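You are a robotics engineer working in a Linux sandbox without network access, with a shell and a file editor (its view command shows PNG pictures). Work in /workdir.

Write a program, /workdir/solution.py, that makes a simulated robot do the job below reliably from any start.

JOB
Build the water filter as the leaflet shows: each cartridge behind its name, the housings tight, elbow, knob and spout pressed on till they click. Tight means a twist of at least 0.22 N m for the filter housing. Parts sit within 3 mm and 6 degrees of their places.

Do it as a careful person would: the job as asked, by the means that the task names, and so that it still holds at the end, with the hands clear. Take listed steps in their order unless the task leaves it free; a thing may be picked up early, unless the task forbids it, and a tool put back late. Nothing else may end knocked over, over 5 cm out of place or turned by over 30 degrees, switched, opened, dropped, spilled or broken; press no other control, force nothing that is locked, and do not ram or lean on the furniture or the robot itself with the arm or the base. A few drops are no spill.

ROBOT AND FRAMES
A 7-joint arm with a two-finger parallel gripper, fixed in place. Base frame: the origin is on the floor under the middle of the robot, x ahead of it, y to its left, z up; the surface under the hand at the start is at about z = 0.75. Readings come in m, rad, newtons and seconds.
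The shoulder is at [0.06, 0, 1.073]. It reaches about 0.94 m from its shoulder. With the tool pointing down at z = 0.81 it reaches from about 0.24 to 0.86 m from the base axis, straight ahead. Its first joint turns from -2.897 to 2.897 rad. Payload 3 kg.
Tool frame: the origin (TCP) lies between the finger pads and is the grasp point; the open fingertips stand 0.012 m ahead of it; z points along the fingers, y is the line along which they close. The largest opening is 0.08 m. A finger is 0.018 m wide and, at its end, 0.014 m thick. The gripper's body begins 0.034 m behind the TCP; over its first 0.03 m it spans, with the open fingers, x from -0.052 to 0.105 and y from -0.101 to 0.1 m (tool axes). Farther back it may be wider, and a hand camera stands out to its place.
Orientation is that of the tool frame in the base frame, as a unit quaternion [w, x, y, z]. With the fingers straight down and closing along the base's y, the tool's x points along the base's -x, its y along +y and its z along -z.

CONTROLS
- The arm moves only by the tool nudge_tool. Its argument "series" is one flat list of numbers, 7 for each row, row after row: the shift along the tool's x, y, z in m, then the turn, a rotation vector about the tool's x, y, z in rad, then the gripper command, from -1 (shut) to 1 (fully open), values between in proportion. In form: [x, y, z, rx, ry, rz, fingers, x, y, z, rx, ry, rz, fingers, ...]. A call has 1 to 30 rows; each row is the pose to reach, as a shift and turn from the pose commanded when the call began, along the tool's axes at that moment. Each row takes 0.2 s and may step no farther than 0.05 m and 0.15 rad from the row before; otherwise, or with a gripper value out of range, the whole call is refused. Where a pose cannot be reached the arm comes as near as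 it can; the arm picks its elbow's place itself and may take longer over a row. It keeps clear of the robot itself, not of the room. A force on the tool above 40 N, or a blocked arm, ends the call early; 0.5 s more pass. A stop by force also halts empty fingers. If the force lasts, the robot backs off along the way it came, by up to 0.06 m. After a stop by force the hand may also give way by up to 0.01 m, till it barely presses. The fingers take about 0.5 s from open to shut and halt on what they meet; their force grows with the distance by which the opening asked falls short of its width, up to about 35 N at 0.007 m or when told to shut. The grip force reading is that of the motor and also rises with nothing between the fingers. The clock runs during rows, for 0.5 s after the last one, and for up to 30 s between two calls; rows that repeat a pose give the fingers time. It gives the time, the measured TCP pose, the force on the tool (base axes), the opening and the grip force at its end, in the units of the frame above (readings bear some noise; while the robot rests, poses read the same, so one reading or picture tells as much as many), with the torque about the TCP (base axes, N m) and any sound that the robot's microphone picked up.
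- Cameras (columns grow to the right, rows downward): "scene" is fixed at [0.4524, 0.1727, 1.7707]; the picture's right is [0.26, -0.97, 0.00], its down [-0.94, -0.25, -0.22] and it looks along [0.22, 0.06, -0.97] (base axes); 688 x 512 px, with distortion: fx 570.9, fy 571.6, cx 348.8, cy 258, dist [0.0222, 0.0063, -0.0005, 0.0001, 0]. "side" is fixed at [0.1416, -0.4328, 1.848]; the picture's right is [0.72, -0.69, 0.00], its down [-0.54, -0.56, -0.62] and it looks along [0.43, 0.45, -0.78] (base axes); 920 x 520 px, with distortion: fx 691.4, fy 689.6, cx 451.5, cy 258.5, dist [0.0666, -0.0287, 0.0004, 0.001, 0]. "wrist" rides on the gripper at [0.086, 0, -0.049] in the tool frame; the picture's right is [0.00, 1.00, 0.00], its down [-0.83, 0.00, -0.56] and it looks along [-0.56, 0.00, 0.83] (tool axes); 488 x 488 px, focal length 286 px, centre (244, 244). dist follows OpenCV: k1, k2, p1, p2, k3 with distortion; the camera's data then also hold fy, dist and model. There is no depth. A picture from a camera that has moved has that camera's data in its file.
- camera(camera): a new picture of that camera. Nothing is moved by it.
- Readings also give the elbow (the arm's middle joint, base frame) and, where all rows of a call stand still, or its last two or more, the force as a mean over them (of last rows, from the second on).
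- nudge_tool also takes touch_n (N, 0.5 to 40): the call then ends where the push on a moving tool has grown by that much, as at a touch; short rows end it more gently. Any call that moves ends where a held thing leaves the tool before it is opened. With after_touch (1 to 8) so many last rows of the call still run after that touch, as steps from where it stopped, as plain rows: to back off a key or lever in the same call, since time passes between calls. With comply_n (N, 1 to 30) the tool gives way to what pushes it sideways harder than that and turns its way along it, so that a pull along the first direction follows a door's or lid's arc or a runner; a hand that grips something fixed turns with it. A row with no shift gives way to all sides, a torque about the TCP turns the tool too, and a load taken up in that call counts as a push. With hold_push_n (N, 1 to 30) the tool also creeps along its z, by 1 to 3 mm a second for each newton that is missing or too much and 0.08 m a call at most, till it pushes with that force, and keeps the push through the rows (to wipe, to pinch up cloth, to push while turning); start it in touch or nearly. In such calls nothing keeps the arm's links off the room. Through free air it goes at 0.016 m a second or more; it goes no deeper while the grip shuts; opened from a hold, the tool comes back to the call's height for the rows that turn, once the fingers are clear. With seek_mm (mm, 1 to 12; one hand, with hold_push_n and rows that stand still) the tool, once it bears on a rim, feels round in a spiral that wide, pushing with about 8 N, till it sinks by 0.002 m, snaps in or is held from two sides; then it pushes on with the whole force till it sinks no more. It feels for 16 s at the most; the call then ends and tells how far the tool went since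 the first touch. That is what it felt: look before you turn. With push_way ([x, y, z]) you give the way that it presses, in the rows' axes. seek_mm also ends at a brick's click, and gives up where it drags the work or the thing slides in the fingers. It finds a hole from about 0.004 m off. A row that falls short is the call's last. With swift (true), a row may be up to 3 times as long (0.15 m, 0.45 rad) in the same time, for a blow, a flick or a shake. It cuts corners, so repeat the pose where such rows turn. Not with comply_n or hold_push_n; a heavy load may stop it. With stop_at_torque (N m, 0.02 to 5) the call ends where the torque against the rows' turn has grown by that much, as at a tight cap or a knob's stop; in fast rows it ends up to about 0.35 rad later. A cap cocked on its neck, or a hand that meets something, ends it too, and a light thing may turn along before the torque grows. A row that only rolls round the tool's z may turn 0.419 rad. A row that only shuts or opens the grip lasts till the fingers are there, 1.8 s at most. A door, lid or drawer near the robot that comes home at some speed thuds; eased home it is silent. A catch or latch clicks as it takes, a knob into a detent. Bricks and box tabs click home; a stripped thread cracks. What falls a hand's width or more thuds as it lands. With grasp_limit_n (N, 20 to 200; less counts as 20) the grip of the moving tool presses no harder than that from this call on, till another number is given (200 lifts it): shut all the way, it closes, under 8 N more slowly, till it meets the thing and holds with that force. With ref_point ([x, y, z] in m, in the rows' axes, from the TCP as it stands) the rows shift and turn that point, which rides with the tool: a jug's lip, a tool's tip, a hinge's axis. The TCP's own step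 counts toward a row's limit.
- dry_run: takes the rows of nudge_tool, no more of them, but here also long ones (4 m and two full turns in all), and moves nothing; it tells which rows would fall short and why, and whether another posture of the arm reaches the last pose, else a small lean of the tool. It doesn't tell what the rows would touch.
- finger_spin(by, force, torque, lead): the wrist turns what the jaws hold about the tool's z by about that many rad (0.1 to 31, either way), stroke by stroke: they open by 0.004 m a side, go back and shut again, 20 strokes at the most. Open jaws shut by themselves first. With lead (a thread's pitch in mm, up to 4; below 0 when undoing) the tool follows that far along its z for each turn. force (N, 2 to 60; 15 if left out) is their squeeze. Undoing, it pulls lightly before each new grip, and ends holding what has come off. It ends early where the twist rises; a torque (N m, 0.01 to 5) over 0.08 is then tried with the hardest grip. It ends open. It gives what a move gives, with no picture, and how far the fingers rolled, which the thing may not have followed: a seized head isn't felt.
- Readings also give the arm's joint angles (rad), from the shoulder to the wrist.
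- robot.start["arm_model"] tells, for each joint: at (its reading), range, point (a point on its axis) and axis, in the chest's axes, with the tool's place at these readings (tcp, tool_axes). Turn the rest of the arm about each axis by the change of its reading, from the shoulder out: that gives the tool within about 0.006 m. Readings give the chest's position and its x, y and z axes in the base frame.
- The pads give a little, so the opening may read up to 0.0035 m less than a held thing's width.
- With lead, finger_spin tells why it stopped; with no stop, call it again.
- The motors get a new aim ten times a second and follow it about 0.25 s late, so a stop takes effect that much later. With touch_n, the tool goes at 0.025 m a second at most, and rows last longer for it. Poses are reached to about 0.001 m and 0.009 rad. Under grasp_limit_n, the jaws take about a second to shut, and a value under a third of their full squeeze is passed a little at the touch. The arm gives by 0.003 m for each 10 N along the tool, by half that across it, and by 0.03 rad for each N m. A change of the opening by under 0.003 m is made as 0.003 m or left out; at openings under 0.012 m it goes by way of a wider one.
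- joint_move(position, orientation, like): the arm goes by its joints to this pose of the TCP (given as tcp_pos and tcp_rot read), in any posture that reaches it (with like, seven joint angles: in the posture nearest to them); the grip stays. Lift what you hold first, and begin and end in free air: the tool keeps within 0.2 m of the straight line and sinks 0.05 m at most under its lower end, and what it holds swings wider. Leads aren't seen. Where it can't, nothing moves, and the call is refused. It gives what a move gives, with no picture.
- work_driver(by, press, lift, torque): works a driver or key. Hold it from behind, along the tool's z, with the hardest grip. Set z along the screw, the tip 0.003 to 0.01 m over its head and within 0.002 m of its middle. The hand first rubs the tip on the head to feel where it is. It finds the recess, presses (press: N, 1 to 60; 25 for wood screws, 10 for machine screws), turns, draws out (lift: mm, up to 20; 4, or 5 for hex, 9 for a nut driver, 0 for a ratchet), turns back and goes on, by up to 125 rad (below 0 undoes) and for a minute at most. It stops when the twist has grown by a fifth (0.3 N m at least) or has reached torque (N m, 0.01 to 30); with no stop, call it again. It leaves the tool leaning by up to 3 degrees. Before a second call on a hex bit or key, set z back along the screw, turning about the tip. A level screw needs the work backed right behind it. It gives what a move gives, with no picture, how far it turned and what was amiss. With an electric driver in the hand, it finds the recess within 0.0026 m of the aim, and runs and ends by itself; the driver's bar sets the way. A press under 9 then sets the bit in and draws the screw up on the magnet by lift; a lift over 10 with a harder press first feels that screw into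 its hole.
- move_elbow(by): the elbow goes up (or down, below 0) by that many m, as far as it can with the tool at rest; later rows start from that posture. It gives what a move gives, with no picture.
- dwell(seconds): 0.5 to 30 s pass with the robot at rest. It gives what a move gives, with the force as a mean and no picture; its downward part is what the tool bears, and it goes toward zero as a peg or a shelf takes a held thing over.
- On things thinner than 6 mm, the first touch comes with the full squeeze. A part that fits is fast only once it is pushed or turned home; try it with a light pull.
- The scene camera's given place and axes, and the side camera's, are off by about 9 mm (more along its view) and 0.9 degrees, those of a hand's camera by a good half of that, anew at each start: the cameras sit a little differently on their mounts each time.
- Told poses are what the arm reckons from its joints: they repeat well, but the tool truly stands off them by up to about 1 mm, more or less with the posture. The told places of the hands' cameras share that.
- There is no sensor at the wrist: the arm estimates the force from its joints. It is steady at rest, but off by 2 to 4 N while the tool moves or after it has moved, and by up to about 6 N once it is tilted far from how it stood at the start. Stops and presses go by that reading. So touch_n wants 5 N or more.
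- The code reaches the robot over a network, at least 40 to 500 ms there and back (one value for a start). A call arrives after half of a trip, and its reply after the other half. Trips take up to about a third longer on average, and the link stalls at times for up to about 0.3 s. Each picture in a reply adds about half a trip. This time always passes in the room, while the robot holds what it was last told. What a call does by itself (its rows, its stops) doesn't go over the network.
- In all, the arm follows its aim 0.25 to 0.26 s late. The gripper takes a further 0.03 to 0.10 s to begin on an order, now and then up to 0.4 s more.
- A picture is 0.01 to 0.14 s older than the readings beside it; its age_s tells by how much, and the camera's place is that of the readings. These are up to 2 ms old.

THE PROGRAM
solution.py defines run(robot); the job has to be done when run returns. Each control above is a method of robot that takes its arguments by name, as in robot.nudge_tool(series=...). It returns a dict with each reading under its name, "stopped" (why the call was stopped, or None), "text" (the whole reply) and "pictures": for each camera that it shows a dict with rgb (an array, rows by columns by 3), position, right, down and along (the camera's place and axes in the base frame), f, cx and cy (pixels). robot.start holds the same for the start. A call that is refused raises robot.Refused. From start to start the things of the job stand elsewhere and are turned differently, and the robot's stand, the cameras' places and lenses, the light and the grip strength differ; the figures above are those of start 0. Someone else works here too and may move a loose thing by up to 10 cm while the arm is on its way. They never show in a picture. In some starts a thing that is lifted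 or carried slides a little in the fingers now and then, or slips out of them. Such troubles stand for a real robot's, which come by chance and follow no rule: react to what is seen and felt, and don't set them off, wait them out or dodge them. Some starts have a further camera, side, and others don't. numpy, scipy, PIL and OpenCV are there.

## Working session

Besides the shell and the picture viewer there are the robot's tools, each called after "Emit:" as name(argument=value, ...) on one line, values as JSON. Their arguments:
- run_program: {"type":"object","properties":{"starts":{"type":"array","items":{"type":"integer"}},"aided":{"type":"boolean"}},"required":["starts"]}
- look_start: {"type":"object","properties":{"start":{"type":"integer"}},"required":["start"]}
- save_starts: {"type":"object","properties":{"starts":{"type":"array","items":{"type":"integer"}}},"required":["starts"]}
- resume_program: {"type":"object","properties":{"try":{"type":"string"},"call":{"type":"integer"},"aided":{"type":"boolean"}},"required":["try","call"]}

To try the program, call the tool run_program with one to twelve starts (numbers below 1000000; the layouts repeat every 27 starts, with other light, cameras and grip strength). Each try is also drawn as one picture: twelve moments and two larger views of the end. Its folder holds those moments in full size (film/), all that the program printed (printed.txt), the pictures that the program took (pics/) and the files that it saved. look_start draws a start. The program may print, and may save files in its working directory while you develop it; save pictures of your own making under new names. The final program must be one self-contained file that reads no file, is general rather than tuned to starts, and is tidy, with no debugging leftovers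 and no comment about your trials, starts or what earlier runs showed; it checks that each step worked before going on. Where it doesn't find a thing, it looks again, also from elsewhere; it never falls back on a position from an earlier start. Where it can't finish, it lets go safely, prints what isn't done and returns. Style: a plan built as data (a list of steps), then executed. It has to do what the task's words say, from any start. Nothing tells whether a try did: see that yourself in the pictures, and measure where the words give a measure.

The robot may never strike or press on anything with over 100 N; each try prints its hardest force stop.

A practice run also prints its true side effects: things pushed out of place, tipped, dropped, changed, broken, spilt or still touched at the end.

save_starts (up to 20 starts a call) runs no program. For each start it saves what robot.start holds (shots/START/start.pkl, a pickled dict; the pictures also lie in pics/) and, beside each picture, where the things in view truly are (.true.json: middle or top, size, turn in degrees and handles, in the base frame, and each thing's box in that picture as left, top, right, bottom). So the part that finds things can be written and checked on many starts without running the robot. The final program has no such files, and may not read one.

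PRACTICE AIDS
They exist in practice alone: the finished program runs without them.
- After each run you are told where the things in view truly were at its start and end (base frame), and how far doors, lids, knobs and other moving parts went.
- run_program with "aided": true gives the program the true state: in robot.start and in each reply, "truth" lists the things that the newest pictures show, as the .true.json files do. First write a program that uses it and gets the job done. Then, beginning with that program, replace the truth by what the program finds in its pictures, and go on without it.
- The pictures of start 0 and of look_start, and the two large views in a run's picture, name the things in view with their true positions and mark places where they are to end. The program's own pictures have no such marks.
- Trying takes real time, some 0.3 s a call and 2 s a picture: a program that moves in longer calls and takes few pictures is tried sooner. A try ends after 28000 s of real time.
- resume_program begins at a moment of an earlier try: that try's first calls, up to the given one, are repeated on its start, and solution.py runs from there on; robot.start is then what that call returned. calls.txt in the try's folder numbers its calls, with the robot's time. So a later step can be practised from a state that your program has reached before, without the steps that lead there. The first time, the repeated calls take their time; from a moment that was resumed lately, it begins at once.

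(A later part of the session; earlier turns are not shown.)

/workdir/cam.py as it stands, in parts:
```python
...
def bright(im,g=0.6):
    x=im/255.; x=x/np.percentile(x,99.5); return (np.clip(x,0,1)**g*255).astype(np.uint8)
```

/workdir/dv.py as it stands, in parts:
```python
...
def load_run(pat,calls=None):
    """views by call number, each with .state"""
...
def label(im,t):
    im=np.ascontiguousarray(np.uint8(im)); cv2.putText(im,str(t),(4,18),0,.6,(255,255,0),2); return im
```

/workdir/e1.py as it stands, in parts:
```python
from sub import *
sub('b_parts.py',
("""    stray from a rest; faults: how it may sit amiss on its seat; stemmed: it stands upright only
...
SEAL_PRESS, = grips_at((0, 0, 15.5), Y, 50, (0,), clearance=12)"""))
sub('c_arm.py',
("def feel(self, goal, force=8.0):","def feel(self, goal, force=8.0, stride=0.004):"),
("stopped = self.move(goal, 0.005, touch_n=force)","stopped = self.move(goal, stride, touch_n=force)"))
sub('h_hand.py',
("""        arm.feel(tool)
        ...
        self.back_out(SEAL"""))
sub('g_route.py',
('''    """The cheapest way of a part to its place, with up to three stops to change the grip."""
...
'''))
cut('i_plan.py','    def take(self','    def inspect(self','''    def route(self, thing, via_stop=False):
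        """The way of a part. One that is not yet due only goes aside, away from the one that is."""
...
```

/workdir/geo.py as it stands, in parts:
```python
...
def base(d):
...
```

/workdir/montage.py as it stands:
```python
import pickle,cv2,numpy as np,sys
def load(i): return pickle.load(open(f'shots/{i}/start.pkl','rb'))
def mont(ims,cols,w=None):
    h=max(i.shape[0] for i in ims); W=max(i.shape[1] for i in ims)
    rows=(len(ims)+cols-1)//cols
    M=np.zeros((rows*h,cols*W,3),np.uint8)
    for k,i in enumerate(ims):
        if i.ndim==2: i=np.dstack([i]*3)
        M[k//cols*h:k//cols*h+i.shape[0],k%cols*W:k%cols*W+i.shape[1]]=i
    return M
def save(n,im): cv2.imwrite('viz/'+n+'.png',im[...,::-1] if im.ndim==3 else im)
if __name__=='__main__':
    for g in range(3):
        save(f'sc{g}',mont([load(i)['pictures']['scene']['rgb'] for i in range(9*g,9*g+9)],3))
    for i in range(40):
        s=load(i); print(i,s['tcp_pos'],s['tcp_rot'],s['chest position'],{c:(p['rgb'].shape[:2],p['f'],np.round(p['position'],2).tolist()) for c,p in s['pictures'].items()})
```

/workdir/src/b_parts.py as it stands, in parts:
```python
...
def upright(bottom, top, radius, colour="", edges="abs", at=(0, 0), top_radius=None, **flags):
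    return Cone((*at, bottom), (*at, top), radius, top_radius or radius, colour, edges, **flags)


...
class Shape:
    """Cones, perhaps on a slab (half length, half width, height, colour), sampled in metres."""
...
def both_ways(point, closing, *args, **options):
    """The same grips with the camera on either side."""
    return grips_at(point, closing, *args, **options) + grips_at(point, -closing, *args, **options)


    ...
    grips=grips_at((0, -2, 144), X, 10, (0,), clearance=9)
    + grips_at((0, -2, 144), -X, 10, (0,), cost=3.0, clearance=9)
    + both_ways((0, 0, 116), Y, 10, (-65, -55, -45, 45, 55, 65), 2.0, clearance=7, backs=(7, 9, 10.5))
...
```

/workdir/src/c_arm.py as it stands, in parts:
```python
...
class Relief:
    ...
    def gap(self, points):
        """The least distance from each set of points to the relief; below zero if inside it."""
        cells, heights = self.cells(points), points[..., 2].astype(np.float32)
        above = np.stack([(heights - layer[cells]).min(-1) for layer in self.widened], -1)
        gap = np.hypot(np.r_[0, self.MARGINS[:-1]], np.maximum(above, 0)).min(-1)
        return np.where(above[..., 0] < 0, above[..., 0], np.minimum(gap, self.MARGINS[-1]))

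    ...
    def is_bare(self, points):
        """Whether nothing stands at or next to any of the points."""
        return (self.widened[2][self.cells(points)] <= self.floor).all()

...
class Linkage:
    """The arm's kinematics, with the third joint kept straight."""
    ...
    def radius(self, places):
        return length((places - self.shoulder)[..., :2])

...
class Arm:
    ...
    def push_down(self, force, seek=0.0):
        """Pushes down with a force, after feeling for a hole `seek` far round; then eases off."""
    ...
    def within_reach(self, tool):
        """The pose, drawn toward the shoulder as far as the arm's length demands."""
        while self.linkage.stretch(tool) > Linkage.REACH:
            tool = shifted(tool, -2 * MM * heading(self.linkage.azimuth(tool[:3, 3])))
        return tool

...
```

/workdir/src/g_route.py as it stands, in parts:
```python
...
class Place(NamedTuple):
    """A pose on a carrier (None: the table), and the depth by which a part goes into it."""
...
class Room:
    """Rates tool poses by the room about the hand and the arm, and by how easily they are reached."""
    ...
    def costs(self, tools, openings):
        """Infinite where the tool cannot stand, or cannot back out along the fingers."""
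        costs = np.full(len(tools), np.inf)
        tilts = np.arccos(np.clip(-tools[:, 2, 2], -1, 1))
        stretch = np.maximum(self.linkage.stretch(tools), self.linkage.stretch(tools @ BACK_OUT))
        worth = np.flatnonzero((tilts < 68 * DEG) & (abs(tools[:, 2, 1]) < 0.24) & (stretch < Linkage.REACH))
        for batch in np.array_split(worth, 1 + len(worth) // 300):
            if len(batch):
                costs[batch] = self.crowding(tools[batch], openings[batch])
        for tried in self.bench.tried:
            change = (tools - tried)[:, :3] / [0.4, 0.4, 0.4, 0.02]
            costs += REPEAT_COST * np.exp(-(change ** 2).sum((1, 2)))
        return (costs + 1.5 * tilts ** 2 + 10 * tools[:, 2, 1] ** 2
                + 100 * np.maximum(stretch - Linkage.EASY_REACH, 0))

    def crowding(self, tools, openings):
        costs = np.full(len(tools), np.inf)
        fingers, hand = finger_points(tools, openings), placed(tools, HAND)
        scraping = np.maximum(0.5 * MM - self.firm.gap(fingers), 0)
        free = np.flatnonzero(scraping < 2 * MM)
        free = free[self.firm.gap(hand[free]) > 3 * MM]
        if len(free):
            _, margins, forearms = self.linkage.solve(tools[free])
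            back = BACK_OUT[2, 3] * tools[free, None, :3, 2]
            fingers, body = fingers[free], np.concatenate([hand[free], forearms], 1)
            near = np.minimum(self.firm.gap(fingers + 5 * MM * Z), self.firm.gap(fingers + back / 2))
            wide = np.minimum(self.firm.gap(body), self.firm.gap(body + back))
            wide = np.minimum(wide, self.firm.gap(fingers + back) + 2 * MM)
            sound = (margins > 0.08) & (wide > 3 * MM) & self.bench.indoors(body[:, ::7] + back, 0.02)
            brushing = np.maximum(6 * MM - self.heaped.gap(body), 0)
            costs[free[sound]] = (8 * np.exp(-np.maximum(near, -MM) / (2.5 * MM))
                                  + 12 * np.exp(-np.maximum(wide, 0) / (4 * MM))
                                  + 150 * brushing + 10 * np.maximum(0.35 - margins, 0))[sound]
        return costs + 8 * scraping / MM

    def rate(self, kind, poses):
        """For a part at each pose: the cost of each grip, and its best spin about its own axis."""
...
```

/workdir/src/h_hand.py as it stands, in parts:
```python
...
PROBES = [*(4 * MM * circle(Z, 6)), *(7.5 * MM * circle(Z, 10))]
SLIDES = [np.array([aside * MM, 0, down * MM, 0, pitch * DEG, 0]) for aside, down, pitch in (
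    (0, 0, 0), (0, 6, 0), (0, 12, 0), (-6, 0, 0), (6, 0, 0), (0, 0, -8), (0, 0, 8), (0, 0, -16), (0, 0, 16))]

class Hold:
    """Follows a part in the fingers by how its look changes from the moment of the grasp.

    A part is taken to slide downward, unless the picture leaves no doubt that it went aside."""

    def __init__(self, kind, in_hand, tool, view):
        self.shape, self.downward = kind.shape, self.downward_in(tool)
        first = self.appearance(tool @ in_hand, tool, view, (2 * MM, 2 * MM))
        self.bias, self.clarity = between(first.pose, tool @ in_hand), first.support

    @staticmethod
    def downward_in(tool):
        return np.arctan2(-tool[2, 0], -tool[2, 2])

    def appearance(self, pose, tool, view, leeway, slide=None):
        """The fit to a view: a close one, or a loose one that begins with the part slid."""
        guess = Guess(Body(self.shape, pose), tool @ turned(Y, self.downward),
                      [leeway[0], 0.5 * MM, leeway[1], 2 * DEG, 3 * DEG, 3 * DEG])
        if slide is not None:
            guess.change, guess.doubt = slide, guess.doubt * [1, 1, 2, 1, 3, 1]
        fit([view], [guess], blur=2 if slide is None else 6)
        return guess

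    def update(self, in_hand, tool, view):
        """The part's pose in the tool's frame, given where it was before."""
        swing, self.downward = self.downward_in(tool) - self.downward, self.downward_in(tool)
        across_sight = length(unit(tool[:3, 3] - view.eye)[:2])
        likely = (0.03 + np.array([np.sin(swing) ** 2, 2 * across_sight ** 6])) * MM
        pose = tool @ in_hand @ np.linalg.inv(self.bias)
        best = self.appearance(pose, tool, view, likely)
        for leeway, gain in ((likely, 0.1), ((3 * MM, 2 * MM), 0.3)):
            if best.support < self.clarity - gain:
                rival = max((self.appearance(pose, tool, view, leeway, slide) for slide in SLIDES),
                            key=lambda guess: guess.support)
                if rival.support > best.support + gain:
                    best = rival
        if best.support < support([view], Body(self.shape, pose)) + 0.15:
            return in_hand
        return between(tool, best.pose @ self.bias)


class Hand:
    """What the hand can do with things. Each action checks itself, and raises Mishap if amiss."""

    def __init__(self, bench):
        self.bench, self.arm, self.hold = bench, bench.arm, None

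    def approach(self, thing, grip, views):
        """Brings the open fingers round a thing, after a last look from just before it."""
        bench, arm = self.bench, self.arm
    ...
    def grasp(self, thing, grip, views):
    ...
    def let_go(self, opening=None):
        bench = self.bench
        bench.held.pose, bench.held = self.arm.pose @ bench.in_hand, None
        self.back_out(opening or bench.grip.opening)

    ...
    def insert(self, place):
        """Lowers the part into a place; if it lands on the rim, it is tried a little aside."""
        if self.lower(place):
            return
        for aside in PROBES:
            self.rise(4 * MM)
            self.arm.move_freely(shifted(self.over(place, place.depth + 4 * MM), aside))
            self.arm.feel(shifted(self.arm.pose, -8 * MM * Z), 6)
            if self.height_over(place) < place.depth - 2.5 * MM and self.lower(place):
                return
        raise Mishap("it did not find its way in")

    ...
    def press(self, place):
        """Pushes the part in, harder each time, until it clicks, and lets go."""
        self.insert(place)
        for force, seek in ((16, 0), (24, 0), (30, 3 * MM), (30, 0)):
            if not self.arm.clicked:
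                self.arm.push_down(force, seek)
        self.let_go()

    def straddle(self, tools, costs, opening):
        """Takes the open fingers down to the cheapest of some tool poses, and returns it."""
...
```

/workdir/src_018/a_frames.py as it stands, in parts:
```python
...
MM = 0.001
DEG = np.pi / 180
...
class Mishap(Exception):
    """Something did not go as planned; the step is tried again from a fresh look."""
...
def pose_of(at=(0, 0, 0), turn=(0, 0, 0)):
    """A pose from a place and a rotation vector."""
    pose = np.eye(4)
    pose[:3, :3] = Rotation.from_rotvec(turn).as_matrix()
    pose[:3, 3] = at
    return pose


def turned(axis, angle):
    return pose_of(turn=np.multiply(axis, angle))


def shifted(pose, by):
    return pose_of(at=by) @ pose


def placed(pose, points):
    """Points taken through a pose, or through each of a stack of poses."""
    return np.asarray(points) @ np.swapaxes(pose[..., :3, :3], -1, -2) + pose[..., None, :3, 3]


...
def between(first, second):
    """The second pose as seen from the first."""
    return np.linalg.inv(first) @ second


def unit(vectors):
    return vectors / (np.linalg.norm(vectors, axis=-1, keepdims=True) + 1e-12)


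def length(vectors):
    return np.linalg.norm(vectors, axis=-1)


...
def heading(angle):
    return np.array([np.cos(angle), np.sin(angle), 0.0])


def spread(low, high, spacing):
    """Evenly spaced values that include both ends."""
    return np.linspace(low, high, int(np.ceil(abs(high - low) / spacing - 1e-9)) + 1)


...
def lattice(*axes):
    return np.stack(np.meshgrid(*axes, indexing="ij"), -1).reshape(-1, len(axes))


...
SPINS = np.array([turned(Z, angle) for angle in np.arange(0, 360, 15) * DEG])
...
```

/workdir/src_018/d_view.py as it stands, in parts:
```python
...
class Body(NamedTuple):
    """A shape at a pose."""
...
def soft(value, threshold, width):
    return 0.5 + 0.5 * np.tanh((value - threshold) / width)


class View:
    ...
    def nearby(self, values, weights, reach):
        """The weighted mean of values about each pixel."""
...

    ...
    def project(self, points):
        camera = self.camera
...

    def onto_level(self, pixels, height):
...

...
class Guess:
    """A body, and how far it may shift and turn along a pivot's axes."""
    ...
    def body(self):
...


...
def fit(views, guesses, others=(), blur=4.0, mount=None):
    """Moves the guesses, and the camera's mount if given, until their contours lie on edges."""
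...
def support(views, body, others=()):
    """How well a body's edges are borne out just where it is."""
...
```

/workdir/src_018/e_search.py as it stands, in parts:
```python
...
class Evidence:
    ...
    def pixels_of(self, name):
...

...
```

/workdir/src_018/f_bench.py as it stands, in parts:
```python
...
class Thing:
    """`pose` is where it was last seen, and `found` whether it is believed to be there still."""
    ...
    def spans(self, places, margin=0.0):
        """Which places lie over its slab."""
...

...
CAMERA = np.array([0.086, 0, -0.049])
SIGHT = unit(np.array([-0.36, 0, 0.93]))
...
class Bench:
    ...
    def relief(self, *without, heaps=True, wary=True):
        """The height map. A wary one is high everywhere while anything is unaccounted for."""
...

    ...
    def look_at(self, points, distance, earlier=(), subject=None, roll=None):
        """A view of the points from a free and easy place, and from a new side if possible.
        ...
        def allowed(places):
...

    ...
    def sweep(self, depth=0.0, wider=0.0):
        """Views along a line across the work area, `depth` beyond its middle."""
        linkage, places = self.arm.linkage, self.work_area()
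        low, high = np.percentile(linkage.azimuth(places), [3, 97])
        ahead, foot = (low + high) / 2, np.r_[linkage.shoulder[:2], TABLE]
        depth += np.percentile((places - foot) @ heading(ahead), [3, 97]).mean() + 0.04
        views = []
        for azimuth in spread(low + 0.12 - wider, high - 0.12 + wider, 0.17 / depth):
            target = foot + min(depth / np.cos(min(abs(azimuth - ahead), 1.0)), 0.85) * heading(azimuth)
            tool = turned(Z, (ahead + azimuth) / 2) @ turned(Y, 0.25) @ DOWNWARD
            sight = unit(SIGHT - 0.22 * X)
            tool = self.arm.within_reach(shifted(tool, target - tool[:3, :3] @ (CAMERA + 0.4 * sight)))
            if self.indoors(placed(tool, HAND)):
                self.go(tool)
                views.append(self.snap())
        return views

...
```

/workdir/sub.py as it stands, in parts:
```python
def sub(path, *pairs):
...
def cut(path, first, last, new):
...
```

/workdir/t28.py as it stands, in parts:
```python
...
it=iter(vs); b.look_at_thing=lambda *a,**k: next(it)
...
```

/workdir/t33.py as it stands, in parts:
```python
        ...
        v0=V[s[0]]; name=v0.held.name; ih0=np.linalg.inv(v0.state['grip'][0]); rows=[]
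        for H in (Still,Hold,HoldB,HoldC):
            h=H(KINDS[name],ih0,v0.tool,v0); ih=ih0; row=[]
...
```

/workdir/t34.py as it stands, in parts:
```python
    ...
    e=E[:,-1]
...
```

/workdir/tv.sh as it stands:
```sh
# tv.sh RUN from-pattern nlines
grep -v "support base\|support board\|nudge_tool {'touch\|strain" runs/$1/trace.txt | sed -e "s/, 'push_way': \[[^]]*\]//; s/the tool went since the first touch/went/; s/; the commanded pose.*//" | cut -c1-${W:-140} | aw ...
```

```bash
cd /workdir; cat > e2.py <<'EOF'
from sub import *
cut('h_hand.py','class Hold:','class Hand:','''class Hold:
    """Follows a part in the fingers by how its look changes from the moment of the grasp.

    A part is taken to slide downward, unless the picture shows that it turned or went aside."""

    TURNS = np.array([2, 3, 3]) * DEG

    def __init__(self, kind, in_hand, tool, view):
        self.shape, self.downward = kind.shape, self.downward_in(tool)
        self.lever = length(placed(in_hand, kind.shape.outline)).max()
        first = self.appearance(tool @ in_hand, tool, view, (2 * MM, 2 * MM), self.TURNS)
        self.bias, self.clarity = between(first.pose, tool @ in_hand), first.support

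    @staticmethod
    def downward_in(tool):
        return np.arctan2(-tool[2, 0], -tool[2, 2])

    def appearance(self, pose, tool, view, leeway, turns, slide=None):
        """The fit to a view: a close one, or a loose one that begins with the part slid."""
        guess = Guess(Body(self.shape, pose), tool @ turned(Y, self.downward),
                      [leeway[0], 0.5 * MM, leeway[1], *turns])
        if slide is not None:
            guess.change, guess.doubt = slide, guess.doubt * [1, 1, 2, 1, 3, 1]
        fit([view], [guess], blur=2 if slide is None else 6)
        return guess

    def update(self, in_hand, tool, view):
        """The part's pose in the tool's frame, given where it was before."""
        swing, self.downward = self.downward_in(tool) - self.downward, self.downward_in(tool)
        across_sight = length(unit(tool[:3, 3] - view.eye)[:2])
        likely = (0.03 + np.array([np.sin(swing) ** 2, 2 * across_sight ** 6])) * MM
        pose = tool @ in_hand @ np.linalg.inv(self.bias)
        best = self.appearance(pose, tool, view, likely, [0.4 * MM / self.lever] * 3)
        for leeway, slides, gain in ((likely, [None], 0.08), (likely, SLIDES, 0.1),
                                     ((3 * MM, 2 * MM), SLIDES, 0.3)):
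            if best.support < self.clarity - gain:
                rival = max((self.appearance(pose, tool, view, leeway, self.TURNS, slide)
                             for slide in slides), key=lambda guess: guess.support)
                if rival.support > best.support + gain:
                    best = rival
        if best.support < support([view], Body(self.shape, pose)) + 0.15:
            return in_hand
        return between(tool, best.pose @ self.bias)


''')
sub('h_hand.py',
("        for aside in PROBES:\n","        for aside in placed(turned(Z, len(self.bench.tried)), PROBES):\n"),
("""                self.arm.push_down(force, seek)
        self.let_go()""","""                self.arm.push_down(force, seek)
        if not self.arm.clicked:
            raise Mishap("it did not click")
        self.let_go()"""))
sub('b_parts.py',("-X, 10, (0,), cost=3.0, clearance=9)","-X, 10, (0,), cost=5.0, clearance=9)"))
EOF
python e2.py; export OMP_NUM_THREADS=1; sed -i 's/for H in (Still,Hold,HoldB,HoldC)/for H in (Still,Hold,Hold)/' t33.py; (python t33.py h1.pkl '017*' '018_start5*' > o1.txt 2>&1 & python t33.py h2.pkl '019*' '018_start[67]*' > o2.txt 2>&1; wait); cat o1.txt o2.txt; python t34.py; cat src/*.py | awk 'length>100{print NR": "$0}'
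```

```text
carbon cartridge 20 xy rms [1.03 1.09 1.09] >2.5: [0 0 0] z rms [0.76 0.84 0.84] tilt rms [0.58 0.58 0.58] >2.5: [0 0 0]
elbow 32 xy rms [1.36 1.52 1.52] >2.5: [1 2 2] z rms [0.81 0.78 0.78] tilt rms [1.43 0.77 0.77] >2.5: [1 0 0]
housing 61 xy rms [1.2  1.14 1.14] >2.5: [1 0 0] z rms [3.78 3.06 3.06] tilt rms [0.49 0.49 0.49] >2.5: [0 0 0]
knob 19 xy rms [0.93 1.02 1.02] >2.5: [0 0 0] z rms [1.15 1.06 1.06] tilt rms [0.53 1.34 1.34] >2.5: [0 2 2]
mineral cartridge 23 xy rms [0.9  1.07 1.07] >2.5: [0 1 1] z rms [1.27 1.15 1.15] tilt rms [36.44 36.42 36.42] >2.5: [1 1 1]
seal ring 70 xy rms [1.37 1.47 1.47] >2.5: [0 4 4] z rms [1.54 1.4  1.4 ] tilt rms [3.71 3.72 3.72] >2.5: [28 31 31]
sediment cartridge 23 xy rms [1.32 1.44 1.44] >2.5: [1 1 1] z rms [0.85 1.01 1.01] tilt rms [0.5  0.64 0.64] >2.5: [0 0 0]
spout 49 xy rms [1.15 1.13 1.13] >2.5: [1 2 2] z rms [1.51 1.68 1.68] tilt rms [1.04 0.74 0.74] >2.5: [2 1 1]
018_start59 mineral  511 xy [1.3 2.5 2.5] z [-4. -3. -3.] tilt [-175. -175. -175.]
018_start64 sediment 284 xy [3.4 3.4 3.4] z [1. 2. 2.] tilt [0. 0. 0.]
018_start64 elbow 529 xy [1.8 3.2 3.2] z [2. 2. 2.] tilt [-0. -0. -0.]
018_start68 knob 527 xy [1.2 0.8 0.8] z [-1. -1. -1.] tilt [ 0. -4. -4.]
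272:             for grip in both_ways((side * along, across, radius), closing, width, leans, cost + extra,
308:     Shape([upright(0.4, 3.6, radius, edges="ab", opaque=False, bulky=False) for radius in (29, 24.8)]
381:     + both_ways((0, 0, 116), Y, 10, (-65, -55, -45, 45, 55, 65), 2.0, clearance=7, backs=(7, 9, 10.5))
441:         cells = np.argwhere((self.widened[layer] > self.floor) & (self.widened[layer - 1] == self.floor))
543:         tools[:, :3, :3] @= Rotation.from_rotvec((1 - shares) * misses[0] + shares * misses[1]).as_matrix()
772:         sums = cv2.GaussianBlur(sums, (0, 0), reach / 8) + 0.02 * cv2.GaussianBlur(sums, (0, 0), reach / 2)
782:         green = soft(greenness, 0.12, 0.04) * (1 - blue) * (1 - soft(warmth, 0.3, 0.1)) * (1 - glare)
784:         shade = np.maximum(self.nearby(warmth - 0.41 * wood / (wood + green + 1e-6), wood + green, 24), -0.04)
794:         striking = soft(abs(np.log(smooth + 5) - backdrop).max(2), 0.2, 0.08) * (1 - blue) * (1 - red)
862:     return placed(body.pose, points), np.vstack([shape.rims[:, 3:], axes, axes]) @ body.pose[:3, :3].T
921:     rise = sum(side * cv2.remap(view.tone, np.float32(line + (side * 0.6 * across + k * along)[:, None]),
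1016:             parts = {"green": 1, "wood": 1, "grey": self.on_plate} if name == "ground" else {name: 1}
1082:     top = np.argmax(coat[:, 2] - 0.01 * length(coat - coat.mean(0)) - (shape.coat_colour == "chrome"))
1086:         seen = np.vstack([each.view.onto_level(each.pixels_of(shape.coat_colour[top]), height + anchor[2])
1115:     marks = [placed(pose, shape.middle + shape.size * np.array([Z, -Z, Y * (not kind.round)])).ravel()
1174:         tools += [turned(unit(np.cross(sight, down)), np.arccos(min(sight @ down, 1))) @ upright_tool
1221:         """Which outlines stay over the table as far as it was seen; beyond it there may be walls."""
1270:         return self.look_at(thing.outline, 0.25 + 0.35 * thing.kind.shape.size, earlier, thing, roll)
1332:              lambda places, slab=slab: allowed(places) & slab.spans(places, 0.03)) for slab in slabs]
1383:         """Makes sure of a thing and its neighbours with a fresh look; returns views that show it."""
1439:             target = foot + min(depth / np.cos(min(abs(azimuth - ahead), 1.0)), 0.85) * heading(azimuth)
1442:             tool = self.arm.within_reach(shifted(tool, target - tool[:3, :3] @ (CAMERA + 0.4 * sight)))
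1467:             covered.ravel() & (self.arm.linkage.radius(cells) > 0.45) & self.indoors(cells[:, None], -0.01)]
1468:         self.heaps = (heaps[:, None] + lattice(*[spread(-4 * MM, 4 * MM, 4 * MM)] * 2, [0])).reshape(-1, 3)
1495:             row, robot = placed(np.linalg.inv(tray.pose), [np.median(housings, 0), self.arm.linkage.shoulder])
1512:                     close.append(self.look_at(board.outline + 0.03 * Z, 0.33, close[-1:], board, roll))
1513:         for thing in sorted(self.loose, key=lambda thing: (thing.kind.stemmed, -thing.kind.shape.size * thing.kind.round)):
1550:     """Rates tool poses by the room about the hand and the arm, and by how easily they are reached."""
1561:         worth = np.flatnonzero((tilts < 68 * DEG) & (abs(tools[:, 2, 1]) < 0.24) & (stretch < Linkage.REACH))
1581:             near = np.minimum(self.firm.gap(fingers + 5 * MM * Z), self.firm.gap(fingers + back / 2))
1584:             sound = (margins > 0.08) & (wide > 3 * MM) & self.bench.indoors(body[:, ::7] + back, 0.02)
1596:         costs = self.costs(tools.reshape(-1, 4, 4), np.broadcast_to(openings, tools.shape[:3]).ravel())
1621:                 places = [Place(bench.tray, holder @ pose_of(2 * MM * Z) @ spin, 14 * MM) for spin in SPINS]
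1649:         return cells[np.argmax(np.minimum(room, 0.13) - 0.5 * abs(bench.arm.linkage.radius(cells) - 0.45))]
1701:     (0, 0, 0), (0, 6, 0), (0, 12, 0), (-6, 0, 0), (6, 0, 0), (0, 0, -8), (0, 0, 8), (0, 0, -16), (0, 0, 16))]
1936:         costs = Room(bench).rate(thing.kind, [thing.pose])[0][0] + [grip.cost for grip in thing.kind.grips]
2033:             part = Thing(step.name, replace(step.kind, grips=[step.secure_grip]) if step.secure else step.kind)
2045:             for shift in (distance * heading(homeward + veer) for veer in (0, -0.3, 0.3, -0.7, 0.7)):
2047:                 if least > 3 + 15 * distance and relief.is_bare(swept) and bench.indoors(swept, 0.01).all():
```

```bash
cd /workdir; export OMP_NUM_THREADS=1; W=130 sh tv.sh 018_start59 "STEP mineral" 40 | grep -v "hold\|move_elbow"; cat > t36.py <<'EOF'
from dv import *
ims=[]
for a in sys.argv[1:]:
    pat,c,name=a.split(':'); v=load_run(pat,[int(c)])[int(c)]
    t=[t for t in v.truth if name in t['name'] and 'board' not in t['name']][0]; u=v.project(np.array([t['centre']]))[0]; r=int(286*.06/length(v.eye-t['centre']))
    im=cv2.getRectSubPix(bright(v.rgb,.7),(2*r,2*r),tuple(u)); ims.append(label(cv2.resize(im,(480,480),interpolation=cv2.INTER_CUBIC),a))
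save('m',mont(ims,3))
EOF
grep -n "support mineral\|support sediment" runs/018_start59/trace.txt runs/019_start76/trace.txt
```

```text
[444] STEP mineral cartridge t=981 cpu 114 rss 355
[447]   stayed mineral cartridge True 0.80 err[0.7, 0.0, 0.1] z0.758 t0
[447]   grasp mineral cartridge w40 lean 20.1
[451]   support mineral cartridge 0.59 err[0.9, -0.2, 0.1] z0.758 t0
[455]   grasped w=40.3 bias [0.1, 0.1, 0.4] [-0.1, -0.0, -0.0] 0.57
[457]   bring to base lean 19.8
[458]     nudge_tool {} z=0.9205 F [-0.2, -0.2, 0.5] w 0.0 stopped in row 13: the held thing left the tool
[458] !! mineral cartridge: the part slipped from the fingers
[460]   FIND mineral cartridge
[465]   spot mineral cartridge True 2 err[0.9, -0.1, -0.4] z0.755 t90
[467]   stayed mineral cartridge True 0.69 err[0.8, -1.0, 0.0] z0.755 t90
[467]   grasp mineral cartridge w40 lean 15.3
[472]   support mineral cartridge 0.56 err[0.9, -0.6, 0.5] z0.755 t90
[477]   grasped w=39.8 bias [-0.5, 0.8, -1.2] [1.3, -3.6, 0.2] 0.80
[479]   bring to table lean 16.6
[488]   feel left 4.0
[493]   stayed mineral cartridge True 0.49 err[-7.3, -6.0, 0.9] z0.741 t90
[493]   grasp mineral cartridge w40 lean 40.1
[497]   support mineral cartridge 0.28 err[-4.8, -6.4, 0.9] z0.741 t90
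[501]   grasped w=39.5 bias [1.0, 0.4, -0.4] [0.5, 1.7, -0.0] 0.51
[503]   bring to base lean 49.8
[522]   inspect mineral cartridge [0.3, -0.2] 0.7 sup [0.66] err[0.5, -0.5, 0.0] z0.792 t180
[522] STEP housing t=1132 cpu 126 rss 355
[525]   stayed housing True 0.78 err[0.2, -1.2, 0.4] z0.758 t0
[525]   grasp housing w40 lean 0.4
[530]   support housing 0.59 err[0.5, -1.3, 0.2] z0.758 t0
[534]   grasped w=39.2 bias [0.5, 0.0, 0.1] [-0.2, -0.2, 0.0] 0.58
[536]   bring to base lean 0.1
runs/018_start59/trace.txt:71:[386]   support sediment cartridge 0.54 err[0.5, -0.8, 0.4] z0.758 t0
runs/018_start59/trace.txt:105:[451]   support mineral cartridge 0.59 err[0.9, -0.2, 0.1] z0.758 t0
runs/018_start59/trace.txt:115:[472]   support mineral cartridge 0.56 err[0.9, -0.6, 0.5] z0.755 t90
runs/018_start59/trace.txt:128:[497]   support mineral cartridge 0.28 err[-4.8, -6.4, 0.9] z0.741 t90
runs/019_start76/trace.txt:52:[187]   support sediment cartridge 0.50 err[1.1, -0.4, 0.8] z0.758 t0
runs/019_start76/trace.txt:65:[216]   support mineral cartridge 0.52 err[0.8, 0.1, 0.7] z0.758 t0
runs/019_start76/trace.txt:76:[242]   support sediment cartridge 0.52 err[0.1, 0.5, 0.8] z0.751 t90
runs/019_start76/trace.txt:87:[268]   support sediment cartridge 0.49 err[0.7, -1.2, 0.6] z0.741 t90
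runs/019_start76/trace.txt:121:[334]   support mineral cartridge 0.55 err[0.5, 0.3, 0.5] z0.75 t0
```

```bash
cd /workdir; export OMP_NUM_THREADS=1; python t36.py 018_start59:451:mineral 018_start59:472:mineral 018_start59:497:mineral 018_start59:522:mineral 019_start76:187:sediment 019_start76:268:sediment
```

```text
(no output)
```

View /workdir/viz/m.png

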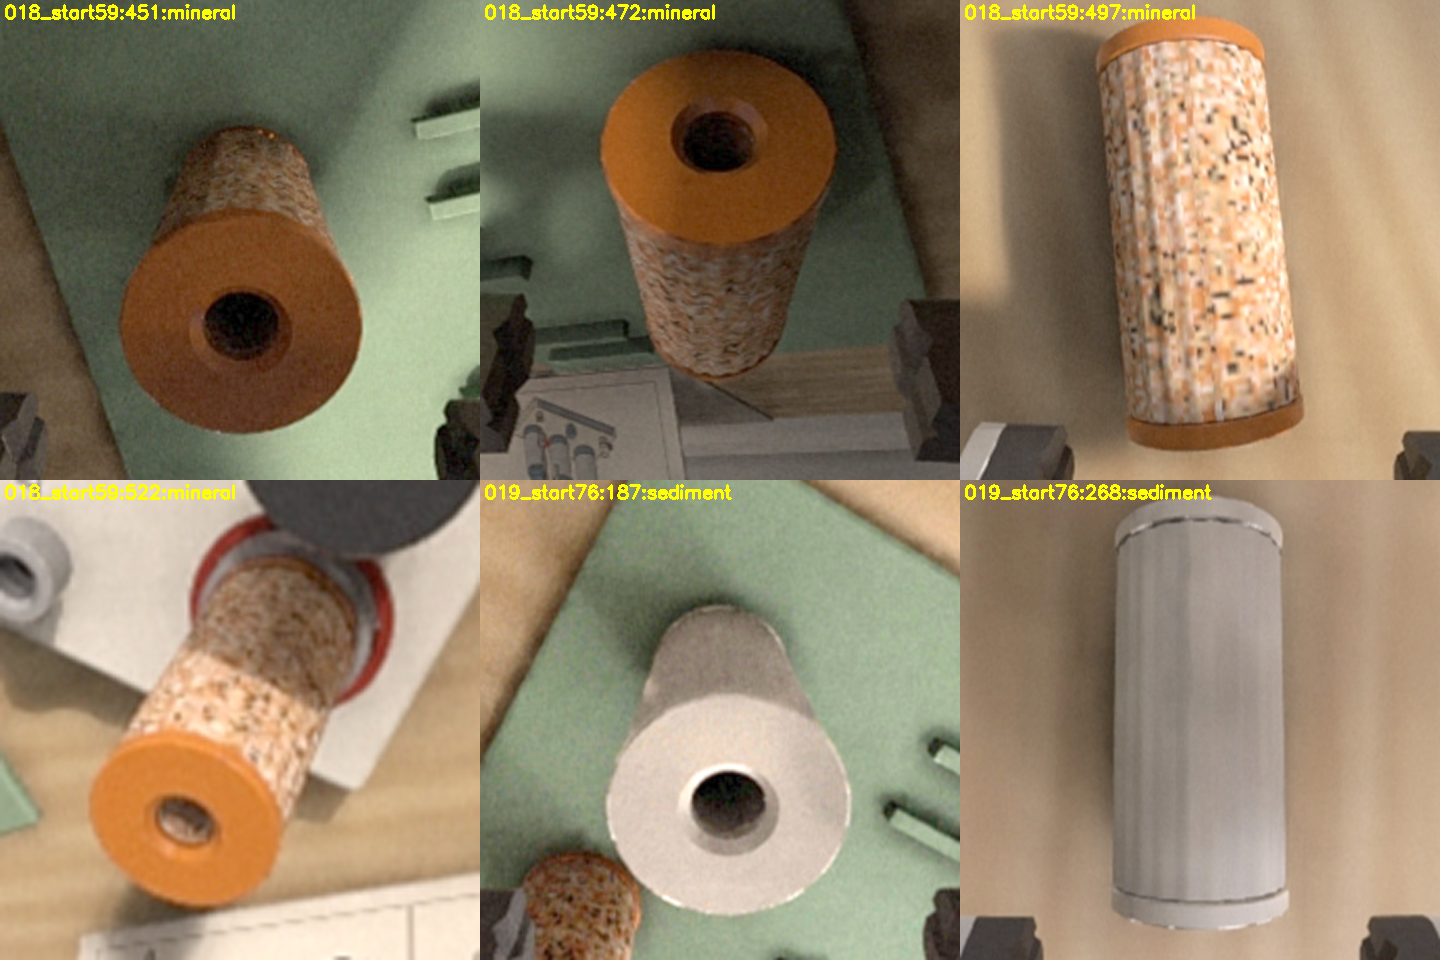

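```bash
cd /workdir; cat > e3.py <<'EOF'
from sub import *
sub('b_parts.py',
("""            for grip in both_ways((side * along, across, radius), closing, width, leans, cost + extra,
                                  clearance, backs=(12 - 0.6 * radius, 12 - 0.3 * radius))]""",
"""            for grip in both_ways((side * along, across, radius), closing, width, leans,
                                  cost + extra, clearance, (12 - 0.6 * radius, 12 - 0.3 * radius))]"""),
("""    Shape([upright(0.4, 3.6, radius, edges="ab", opaque=False, bulky=False) for radius in (29, 24.8)]
""","""    Shape([upright(0.4, 3.6, r, edges="ab", opaque=False, bulky=False) for r in (29, 24.8)]
"""),
("(-65, -55, -45, 45, 55, 65), 2.0, clearance=7, backs=(7, 9, 10.5))","(-65, -55, -45, 45, 55, 65), 2.0, clearance=7,\n                backs=(7, 9, 10.5))"))
sub('c_arm.py',
("""        cells = np.argwhere((self.widened[layer] > self.floor) & (self.widened[layer - 1] == self.floor))
        return np.c_[self.corner + (cells + 0.5) * self.CELL, self.widened[layer][tuple(cells.T)]]""",
"""        inner, outer = self.widened[layer - 1], self.widened[layer]
        cells = np.argwhere((outer > self.floor) & (inner == self.floor))
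        return np.c_[self.corner + (cells + 0.5) * self.CELL, outer[tuple(cells.T)]]"""),
("""        tools[:, :3, :3] @= Rotation.from_rotvec((1 - shares) * misses[0] + shares * misses[1]).as_matrix()
""","""        amends = Rotation.from_rotvec((1 - shares) * misses[0] + shares * misses[1])
        tools[:, :3, :3] = tools[:, :3, :3] @ amends.as_matrix()
"""))
sub('d_view.py',
("""        sums = cv2.GaussianBlur(sums, (0, 0), reach / 8) + 0.02 * cv2.GaussianBlur(sums, (0, 0), reach / 2)
""","""        sums = (cv2.GaussianBlur(sums, (0, 0), reach / 8)
                + 0.02 * cv2.GaussianBlur(sums, (0, 0), reach / 2))
"""),
("""        green = soft(greenness, 0.12, 0.04) * (1 - blue) * (1 - soft(warmth, 0.3, 0.1)) * (1 - glare)
""","""        green = soft(greenness, 0.12, 0.04) * soft(-warmth, -0.3, 0.1) * (1 - blue) * (1 - glare)
"""),
("""        shade = np.maximum(self.nearby(warmth - 0.41 * wood / (wood + green + 1e-6), wood + green, 24), -0.04)
""","""        excess = warmth - 0.41 * wood / (wood + green + 1e-6)
        shade = np.maximum(self.nearby(excess, wood + green, 24), -0.04)
"""),
("""        striking = soft(abs(np.log(smooth + 5) - backdrop).max(2), 0.2, 0.08) * (1 - blue) * (1 - red)
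""","""        contrast = abs(np.log(smooth + 5) - backdrop).max(2)
        striking = soft(contrast, 0.2, 0.08) * (1 - blue) * (1 - red)
"""),
("""    return placed(body.pose, points), np.vstack([shape.rims[:, 3:], axes, axes]) @ body.pose[:3, :3].T
""","""    tangents = np.vstack([shape.rims[:, 3:], axes, axes])
    return placed(body.pose, points), tangents @ body.pose[:3, :3].T
"""),
("""    rise = sum(side * cv2.remap(view.tone, np.float32(line + (side * 0.6 * across + k * along)[:, None]),
                                None, cv2.INTER_LINEAR, borderMode=cv2.BORDER_REPLICATE)
               for side in (-1, 1) for k in (-1.2, 0, 1.2))
""","""
    def tone(aside):
        return cv2.remap(view.tone, np.float32(line + aside[:, None]), None, cv2.INTER_LINEAR,
                         borderMode=cv2.BORDER_REPLICATE)

    rise = sum(tone(k * along + 0.6 * across) - tone(k * along - 0.6 * across)
               for k in (-1.2, 0, 1.2))
"""))
sub('e_search.py',
("""            parts = {"green": 1, "wood": 1, "grey": self.on_plate} if name == "ground" else {name: 1}
""","""            ground = {"green": 1, "wood": 1, "grey": self.on_plate}
            parts = ground if name == "ground" else {name: 1}
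"""),
("""    top = np.argmax(coat[:, 2] - 0.01 * length(coat - coat.mean(0)) - (shape.coat_colour == "chrome"))
""","""    shiny = shape.coat_colour == "chrome"
    top = np.argmax(coat[:, 2] - 0.01 * length(coat - coat.mean(0)) - shiny)
"""),
("""        seen = np.vstack([each.view.onto_level(each.pixels_of(shape.coat_colour[top]), height + anchor[2])
                          for each in evidence])
""","""        seen = np.vstack([each.view.onto_level(each.pixels_of(shape.coat_colour[top]),
                                               height + anchor[2]) for each in evidence])
"""),
("""    marks = [placed(pose, shape.middle + shape.size * np.array([Z, -Z, Y * (not kind.round)])).ravel()
             for pose in poses]
""","""    ends = shape.middle + shape.size * np.array([Z, -Z, Y * (not kind.round)])
    marks = [placed(pose, ends).ravel() for pose in poses]
"""))
sub('f_bench.py',
("""        tools += [turned(unit(np.cross(sight, down)), np.arccos(min(sight @ down, 1))) @ upright_tool
                  for down in downs]
""","""        tools += [turned(unit(np.cross(sight, down)), np.arccos(min(sight @ down, 1)))
                  @ upright_tool for down in downs]
"""),
("Which outlines stay over the table as far as it was seen; beyond it there may be walls.","Which outlines stay over the table as far as it was seen; beyond may be walls."),
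("""        return self.look_at(thing.outline, 0.25 + 0.35 * thing.kind.shape.size, earlier, thing, roll)
""","""        distance = 0.25 + 0.35 * thing.kind.shape.size
        return self.look_at(thing.outline, distance, earlier, thing, roll)
"""),
("""             lambda places, slab=slab: allowed(places) & slab.spans(places, 0.03)) for slab in slabs]
""","""             lambda places, slab=slab: allowed(places) & slab.spans(places, 0.03))
            for slab in slabs]
"""),
("Makes sure of a thing and its neighbours with a fresh look; returns views that show it.","Makes sure of a thing and its neighbours with a fresh look; returns the views."),
("""            target = foot + min(depth / np.cos(min(abs(azimuth - ahead), 1.0)), 0.85) * heading(azimuth)
""","""            radius = min(depth / np.cos(min(abs(azimuth - ahead), 1.0)), 0.85)
            target = foot + radius * heading(azimuth)
"""),
("""            sight = unit(SIGHT - 0.22 * X)
            tool = self.arm.within_reach(shifted(tool, target - tool[:3, :3] @ (CAMERA + 0.4 * sight)))
""","""            focus = CAMERA + 0.4 * unit(SIGHT - 0.22 * X)
            tool = self.arm.within_reach(shifted(tool, target - tool[:3, :3] @ focus))
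"""),
("""            covered.ravel() & (self.arm.linkage.radius(cells) > 0.45) & self.indoors(cells[:, None], -0.01)]
        self.heaps = (heaps[:, None] + lattice(*[spread(-4 * MM, 4 * MM, 4 * MM)] * 2, [0])).reshape(-1, 3)
""","""            covered.ravel() & (self.arm.linkage.radius(cells) > 0.45)
            & self.indoors(cells[:, None], -0.01)]
        self.heaps = (heaps[:, None] + lattice((-4, 0, 4), (-4, 0, 4), [0]) * MM).reshape(-1, 3)
"""),
("""            row, robot = placed(np.linalg.inv(tray.pose), [np.median(housings, 0), self.arm.linkage.shoulder])
""","""            row, robot = placed(np.linalg.inv(tray.pose),
                                [np.median(housings, 0), self.arm.linkage.shoulder])
"""),
("""                    close.append(self.look_at(board.outline + 0.03 * Z, 0.33, close[-1:], board, roll))
        for thing in sorted(self.loose, key=lambda thing: (thing.kind.stemmed, -thing.kind.shape.size * thing.kind.round)):
""","""                    close.append(
                        self.look_at(board.outline + 0.03 * Z, 0.33, close[-1:], board, roll))
        for thing in sorted(self.loose, key=lambda part: -part.kind.shape.size * part.kind.round):
"""))
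sub('g_route.py',
("Rates tool poses by the room about the hand and the arm, and by how easily they are reached.","Rates tool poses by the room about the hand and the arm, and by their ease of reach."),
("""        worth = np.flatnonzero((tilts < 68 * DEG) & (abs(tools[:, 2, 1]) < 0.24) & (stretch < Linkage.REACH))
""","""        worth = np.flatnonzero((tilts < 68 * DEG) & (abs(tools[:, 2, 1]) < 0.24)
                               & (stretch < Linkage.REACH))
"""),
("""            near = np.minimum(self.firm.gap(fingers + 5 * MM * Z), self.firm.gap(fingers + back / 2))
            wide = np.minimum(self.firm.gap(body), self.firm.gap(body + back))
            wide = np.minimum(wide, self.firm.gap(fingers + back) + 2 * MM)
            sound = (margins > 0.08) & (wide > 3 * MM) & self.bench.indoors(body[:, ::7] + back, 0.02)
""","""            near = np.minimum(gap(fingers + 5 * MM * Z), gap(fingers + back / 2))
            wide = np.min([gap(body), gap(body + back), gap(fingers + back) + 2 * MM], 0)
            indoors = self.bench.indoors(body[:, ::7] + back, 0.02)
            sound = (margins > 0.08) & (wide > 3 * MM) & indoors
"""),
("""        costs = np.full(len(tools), np.inf)
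        fingers, hand =""","""        costs, gap = np.full(len(tools), np.inf), self.firm.gap
        fingers, hand ="""),
("0.5 * MM - self.firm.gap(fingers), 0)","0.5 * MM - gap(fingers), 0)"),
("free[self.firm.gap(hand[free]) > 3 * MM]","free[gap(hand[free]) > 3 * MM]"),
("""        costs = self.costs(tools.reshape(-1, 4, 4), np.broadcast_to(openings, tools.shape[:3]).ravel())
        costs = costs.reshape(tools.shape[:3])
""","""        openings = np.broadcast_to(openings, tools.shape[:3])
        costs = self.costs(tools.reshape(-1, 4, 4), openings.ravel()).reshape(openings.shape)
"""),
("""                places = [Place(bench.tray, holder @ pose_of(2 * MM * Z) @ spin, 14 * MM) for spin in SPINS]
""","""                places = [Place(bench.tray, pose, 14 * MM)
                          for pose in holder @ pose_of(2 * MM * Z) @ SPINS]
"""),
("""        return cells[np.argmax(np.minimum(room, 0.13) - 0.5 * abs(bench.arm.linkage.radius(cells) - 0.45))]
""","""        awkwardness = 0.5 * abs(bench.arm.linkage.radius(cells) - 0.45)
        return cells[np.argmax(np.minimum(room, 0.13) - awkwardness)]
"""))
sub('h_hand.py',
("""    (0, 0, 0), (0, 6, 0), (0, 12, 0), (-6, 0, 0), (6, 0, 0), (0, 0, -8), (0, 0, 8), (0, 0, -16), (0, 0, 16))]
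""","""    (0, 0, 0), (0, 6, 0), (0, 12, 0), (-6, 0, 0), (6, 0, 0),
    (0, 0, -8), (0, 0, 8), (0, 0, -16), (0, 0, 16))]
"""),
("""        costs = Room(bench).rate(thing.kind, [thing.pose])[0][0] + [grip.cost for grip in thing.kind.grips]
""","""        (costs,), _ = Room(bench).rate(thing.kind, [thing.pose])
        costs += [grip.cost for grip in thing.kind.grips]
"""))
sub('i_plan.py',
("""            part = Thing(step.name, replace(step.kind, grips=[step.secure_grip]) if step.secure else step.kind)
            part.found, trial.loose = True, [part]
""","""            kind = replace(step.kind, grips=[step.secure_grip]) if step.secure else step.kind
            part = Thing(step.name, kind, found=True)
            trial.loose = [part]
"""),
("""            for shift in (distance * heading(homeward + veer) for veer in (0, -0.3, 0.3, -0.7, 0.7)):
                swept = base.outline + np.linspace(shift / 4, shift, 4)[:, None]
                if least > 3 + 15 * distance and relief.is_bare(swept) and bench.indoors(swept, 0.01).all():
""","""            for veer in (0, -0.3, 0.3, -0.7, 0.7):
                shift = distance * heading(homeward + veer)
                swept = base.outline + np.linspace(shift / 4, shift, 4)[:, None]
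                is_open = relief.is_bare(swept) and bench.indoors(swept, 0.01).all()
                if is_open and least > 3 + 15 * distance:
"""))
EOF
python e3.py; cat src/*.py | awk 'length>100{print NR": "$0}'; sh mk.sh; export OMP_NUM_THREADS=1; python t31.py 018_start58:479 10; python t28.py | tail -8; grep -l "survey" t*.py
```

```text
no grip leads to its place
grasp spout l3
board [[-0.448  0.894 -0.001  0.554]
 [-0.894 -0.448  0.003 -0.212]
 [ 0.002  0.002  1.     0.759]
 [ 0.     0.     0.     1.   ]]
(True, ' <2> [w29 l20 0->l20 goal 3]')
(True, ' <4> [w10 l45 1->l45 goal 4]')
  -> [634.2 159.1 811.1] [-0.717  0.697  0.002] 0.060000000000000005 {}
  -> [634.2 159.1 811.1] [-0.717  0.697  0.002] 0.05 {}
  -> [634.2 159.1 793.1] [-0.717  0.697  0.002] 0.05 {'touch_n': 8.0}
  -> [634.2 159.1 793.1] [-0.717  0.697  0.002] 0.054000000000000006 {}
  -> [634.3 159.1 833.1] [-0.717  0.697  0.002] 0.054000000000000006 {}
[-0.172  0.173  0.97 ]
358.208
3.8412211307286275
t17.py
t18.py
t2.py
t3.py
t32.py
t4.py
t6.py
```

```bash
cd /workdir; cat src/*.py > solution.py; python -c "import solution"; cp -r src src_020; wc solution.py
```

```text
  2236  11987 105321 solution.py
```

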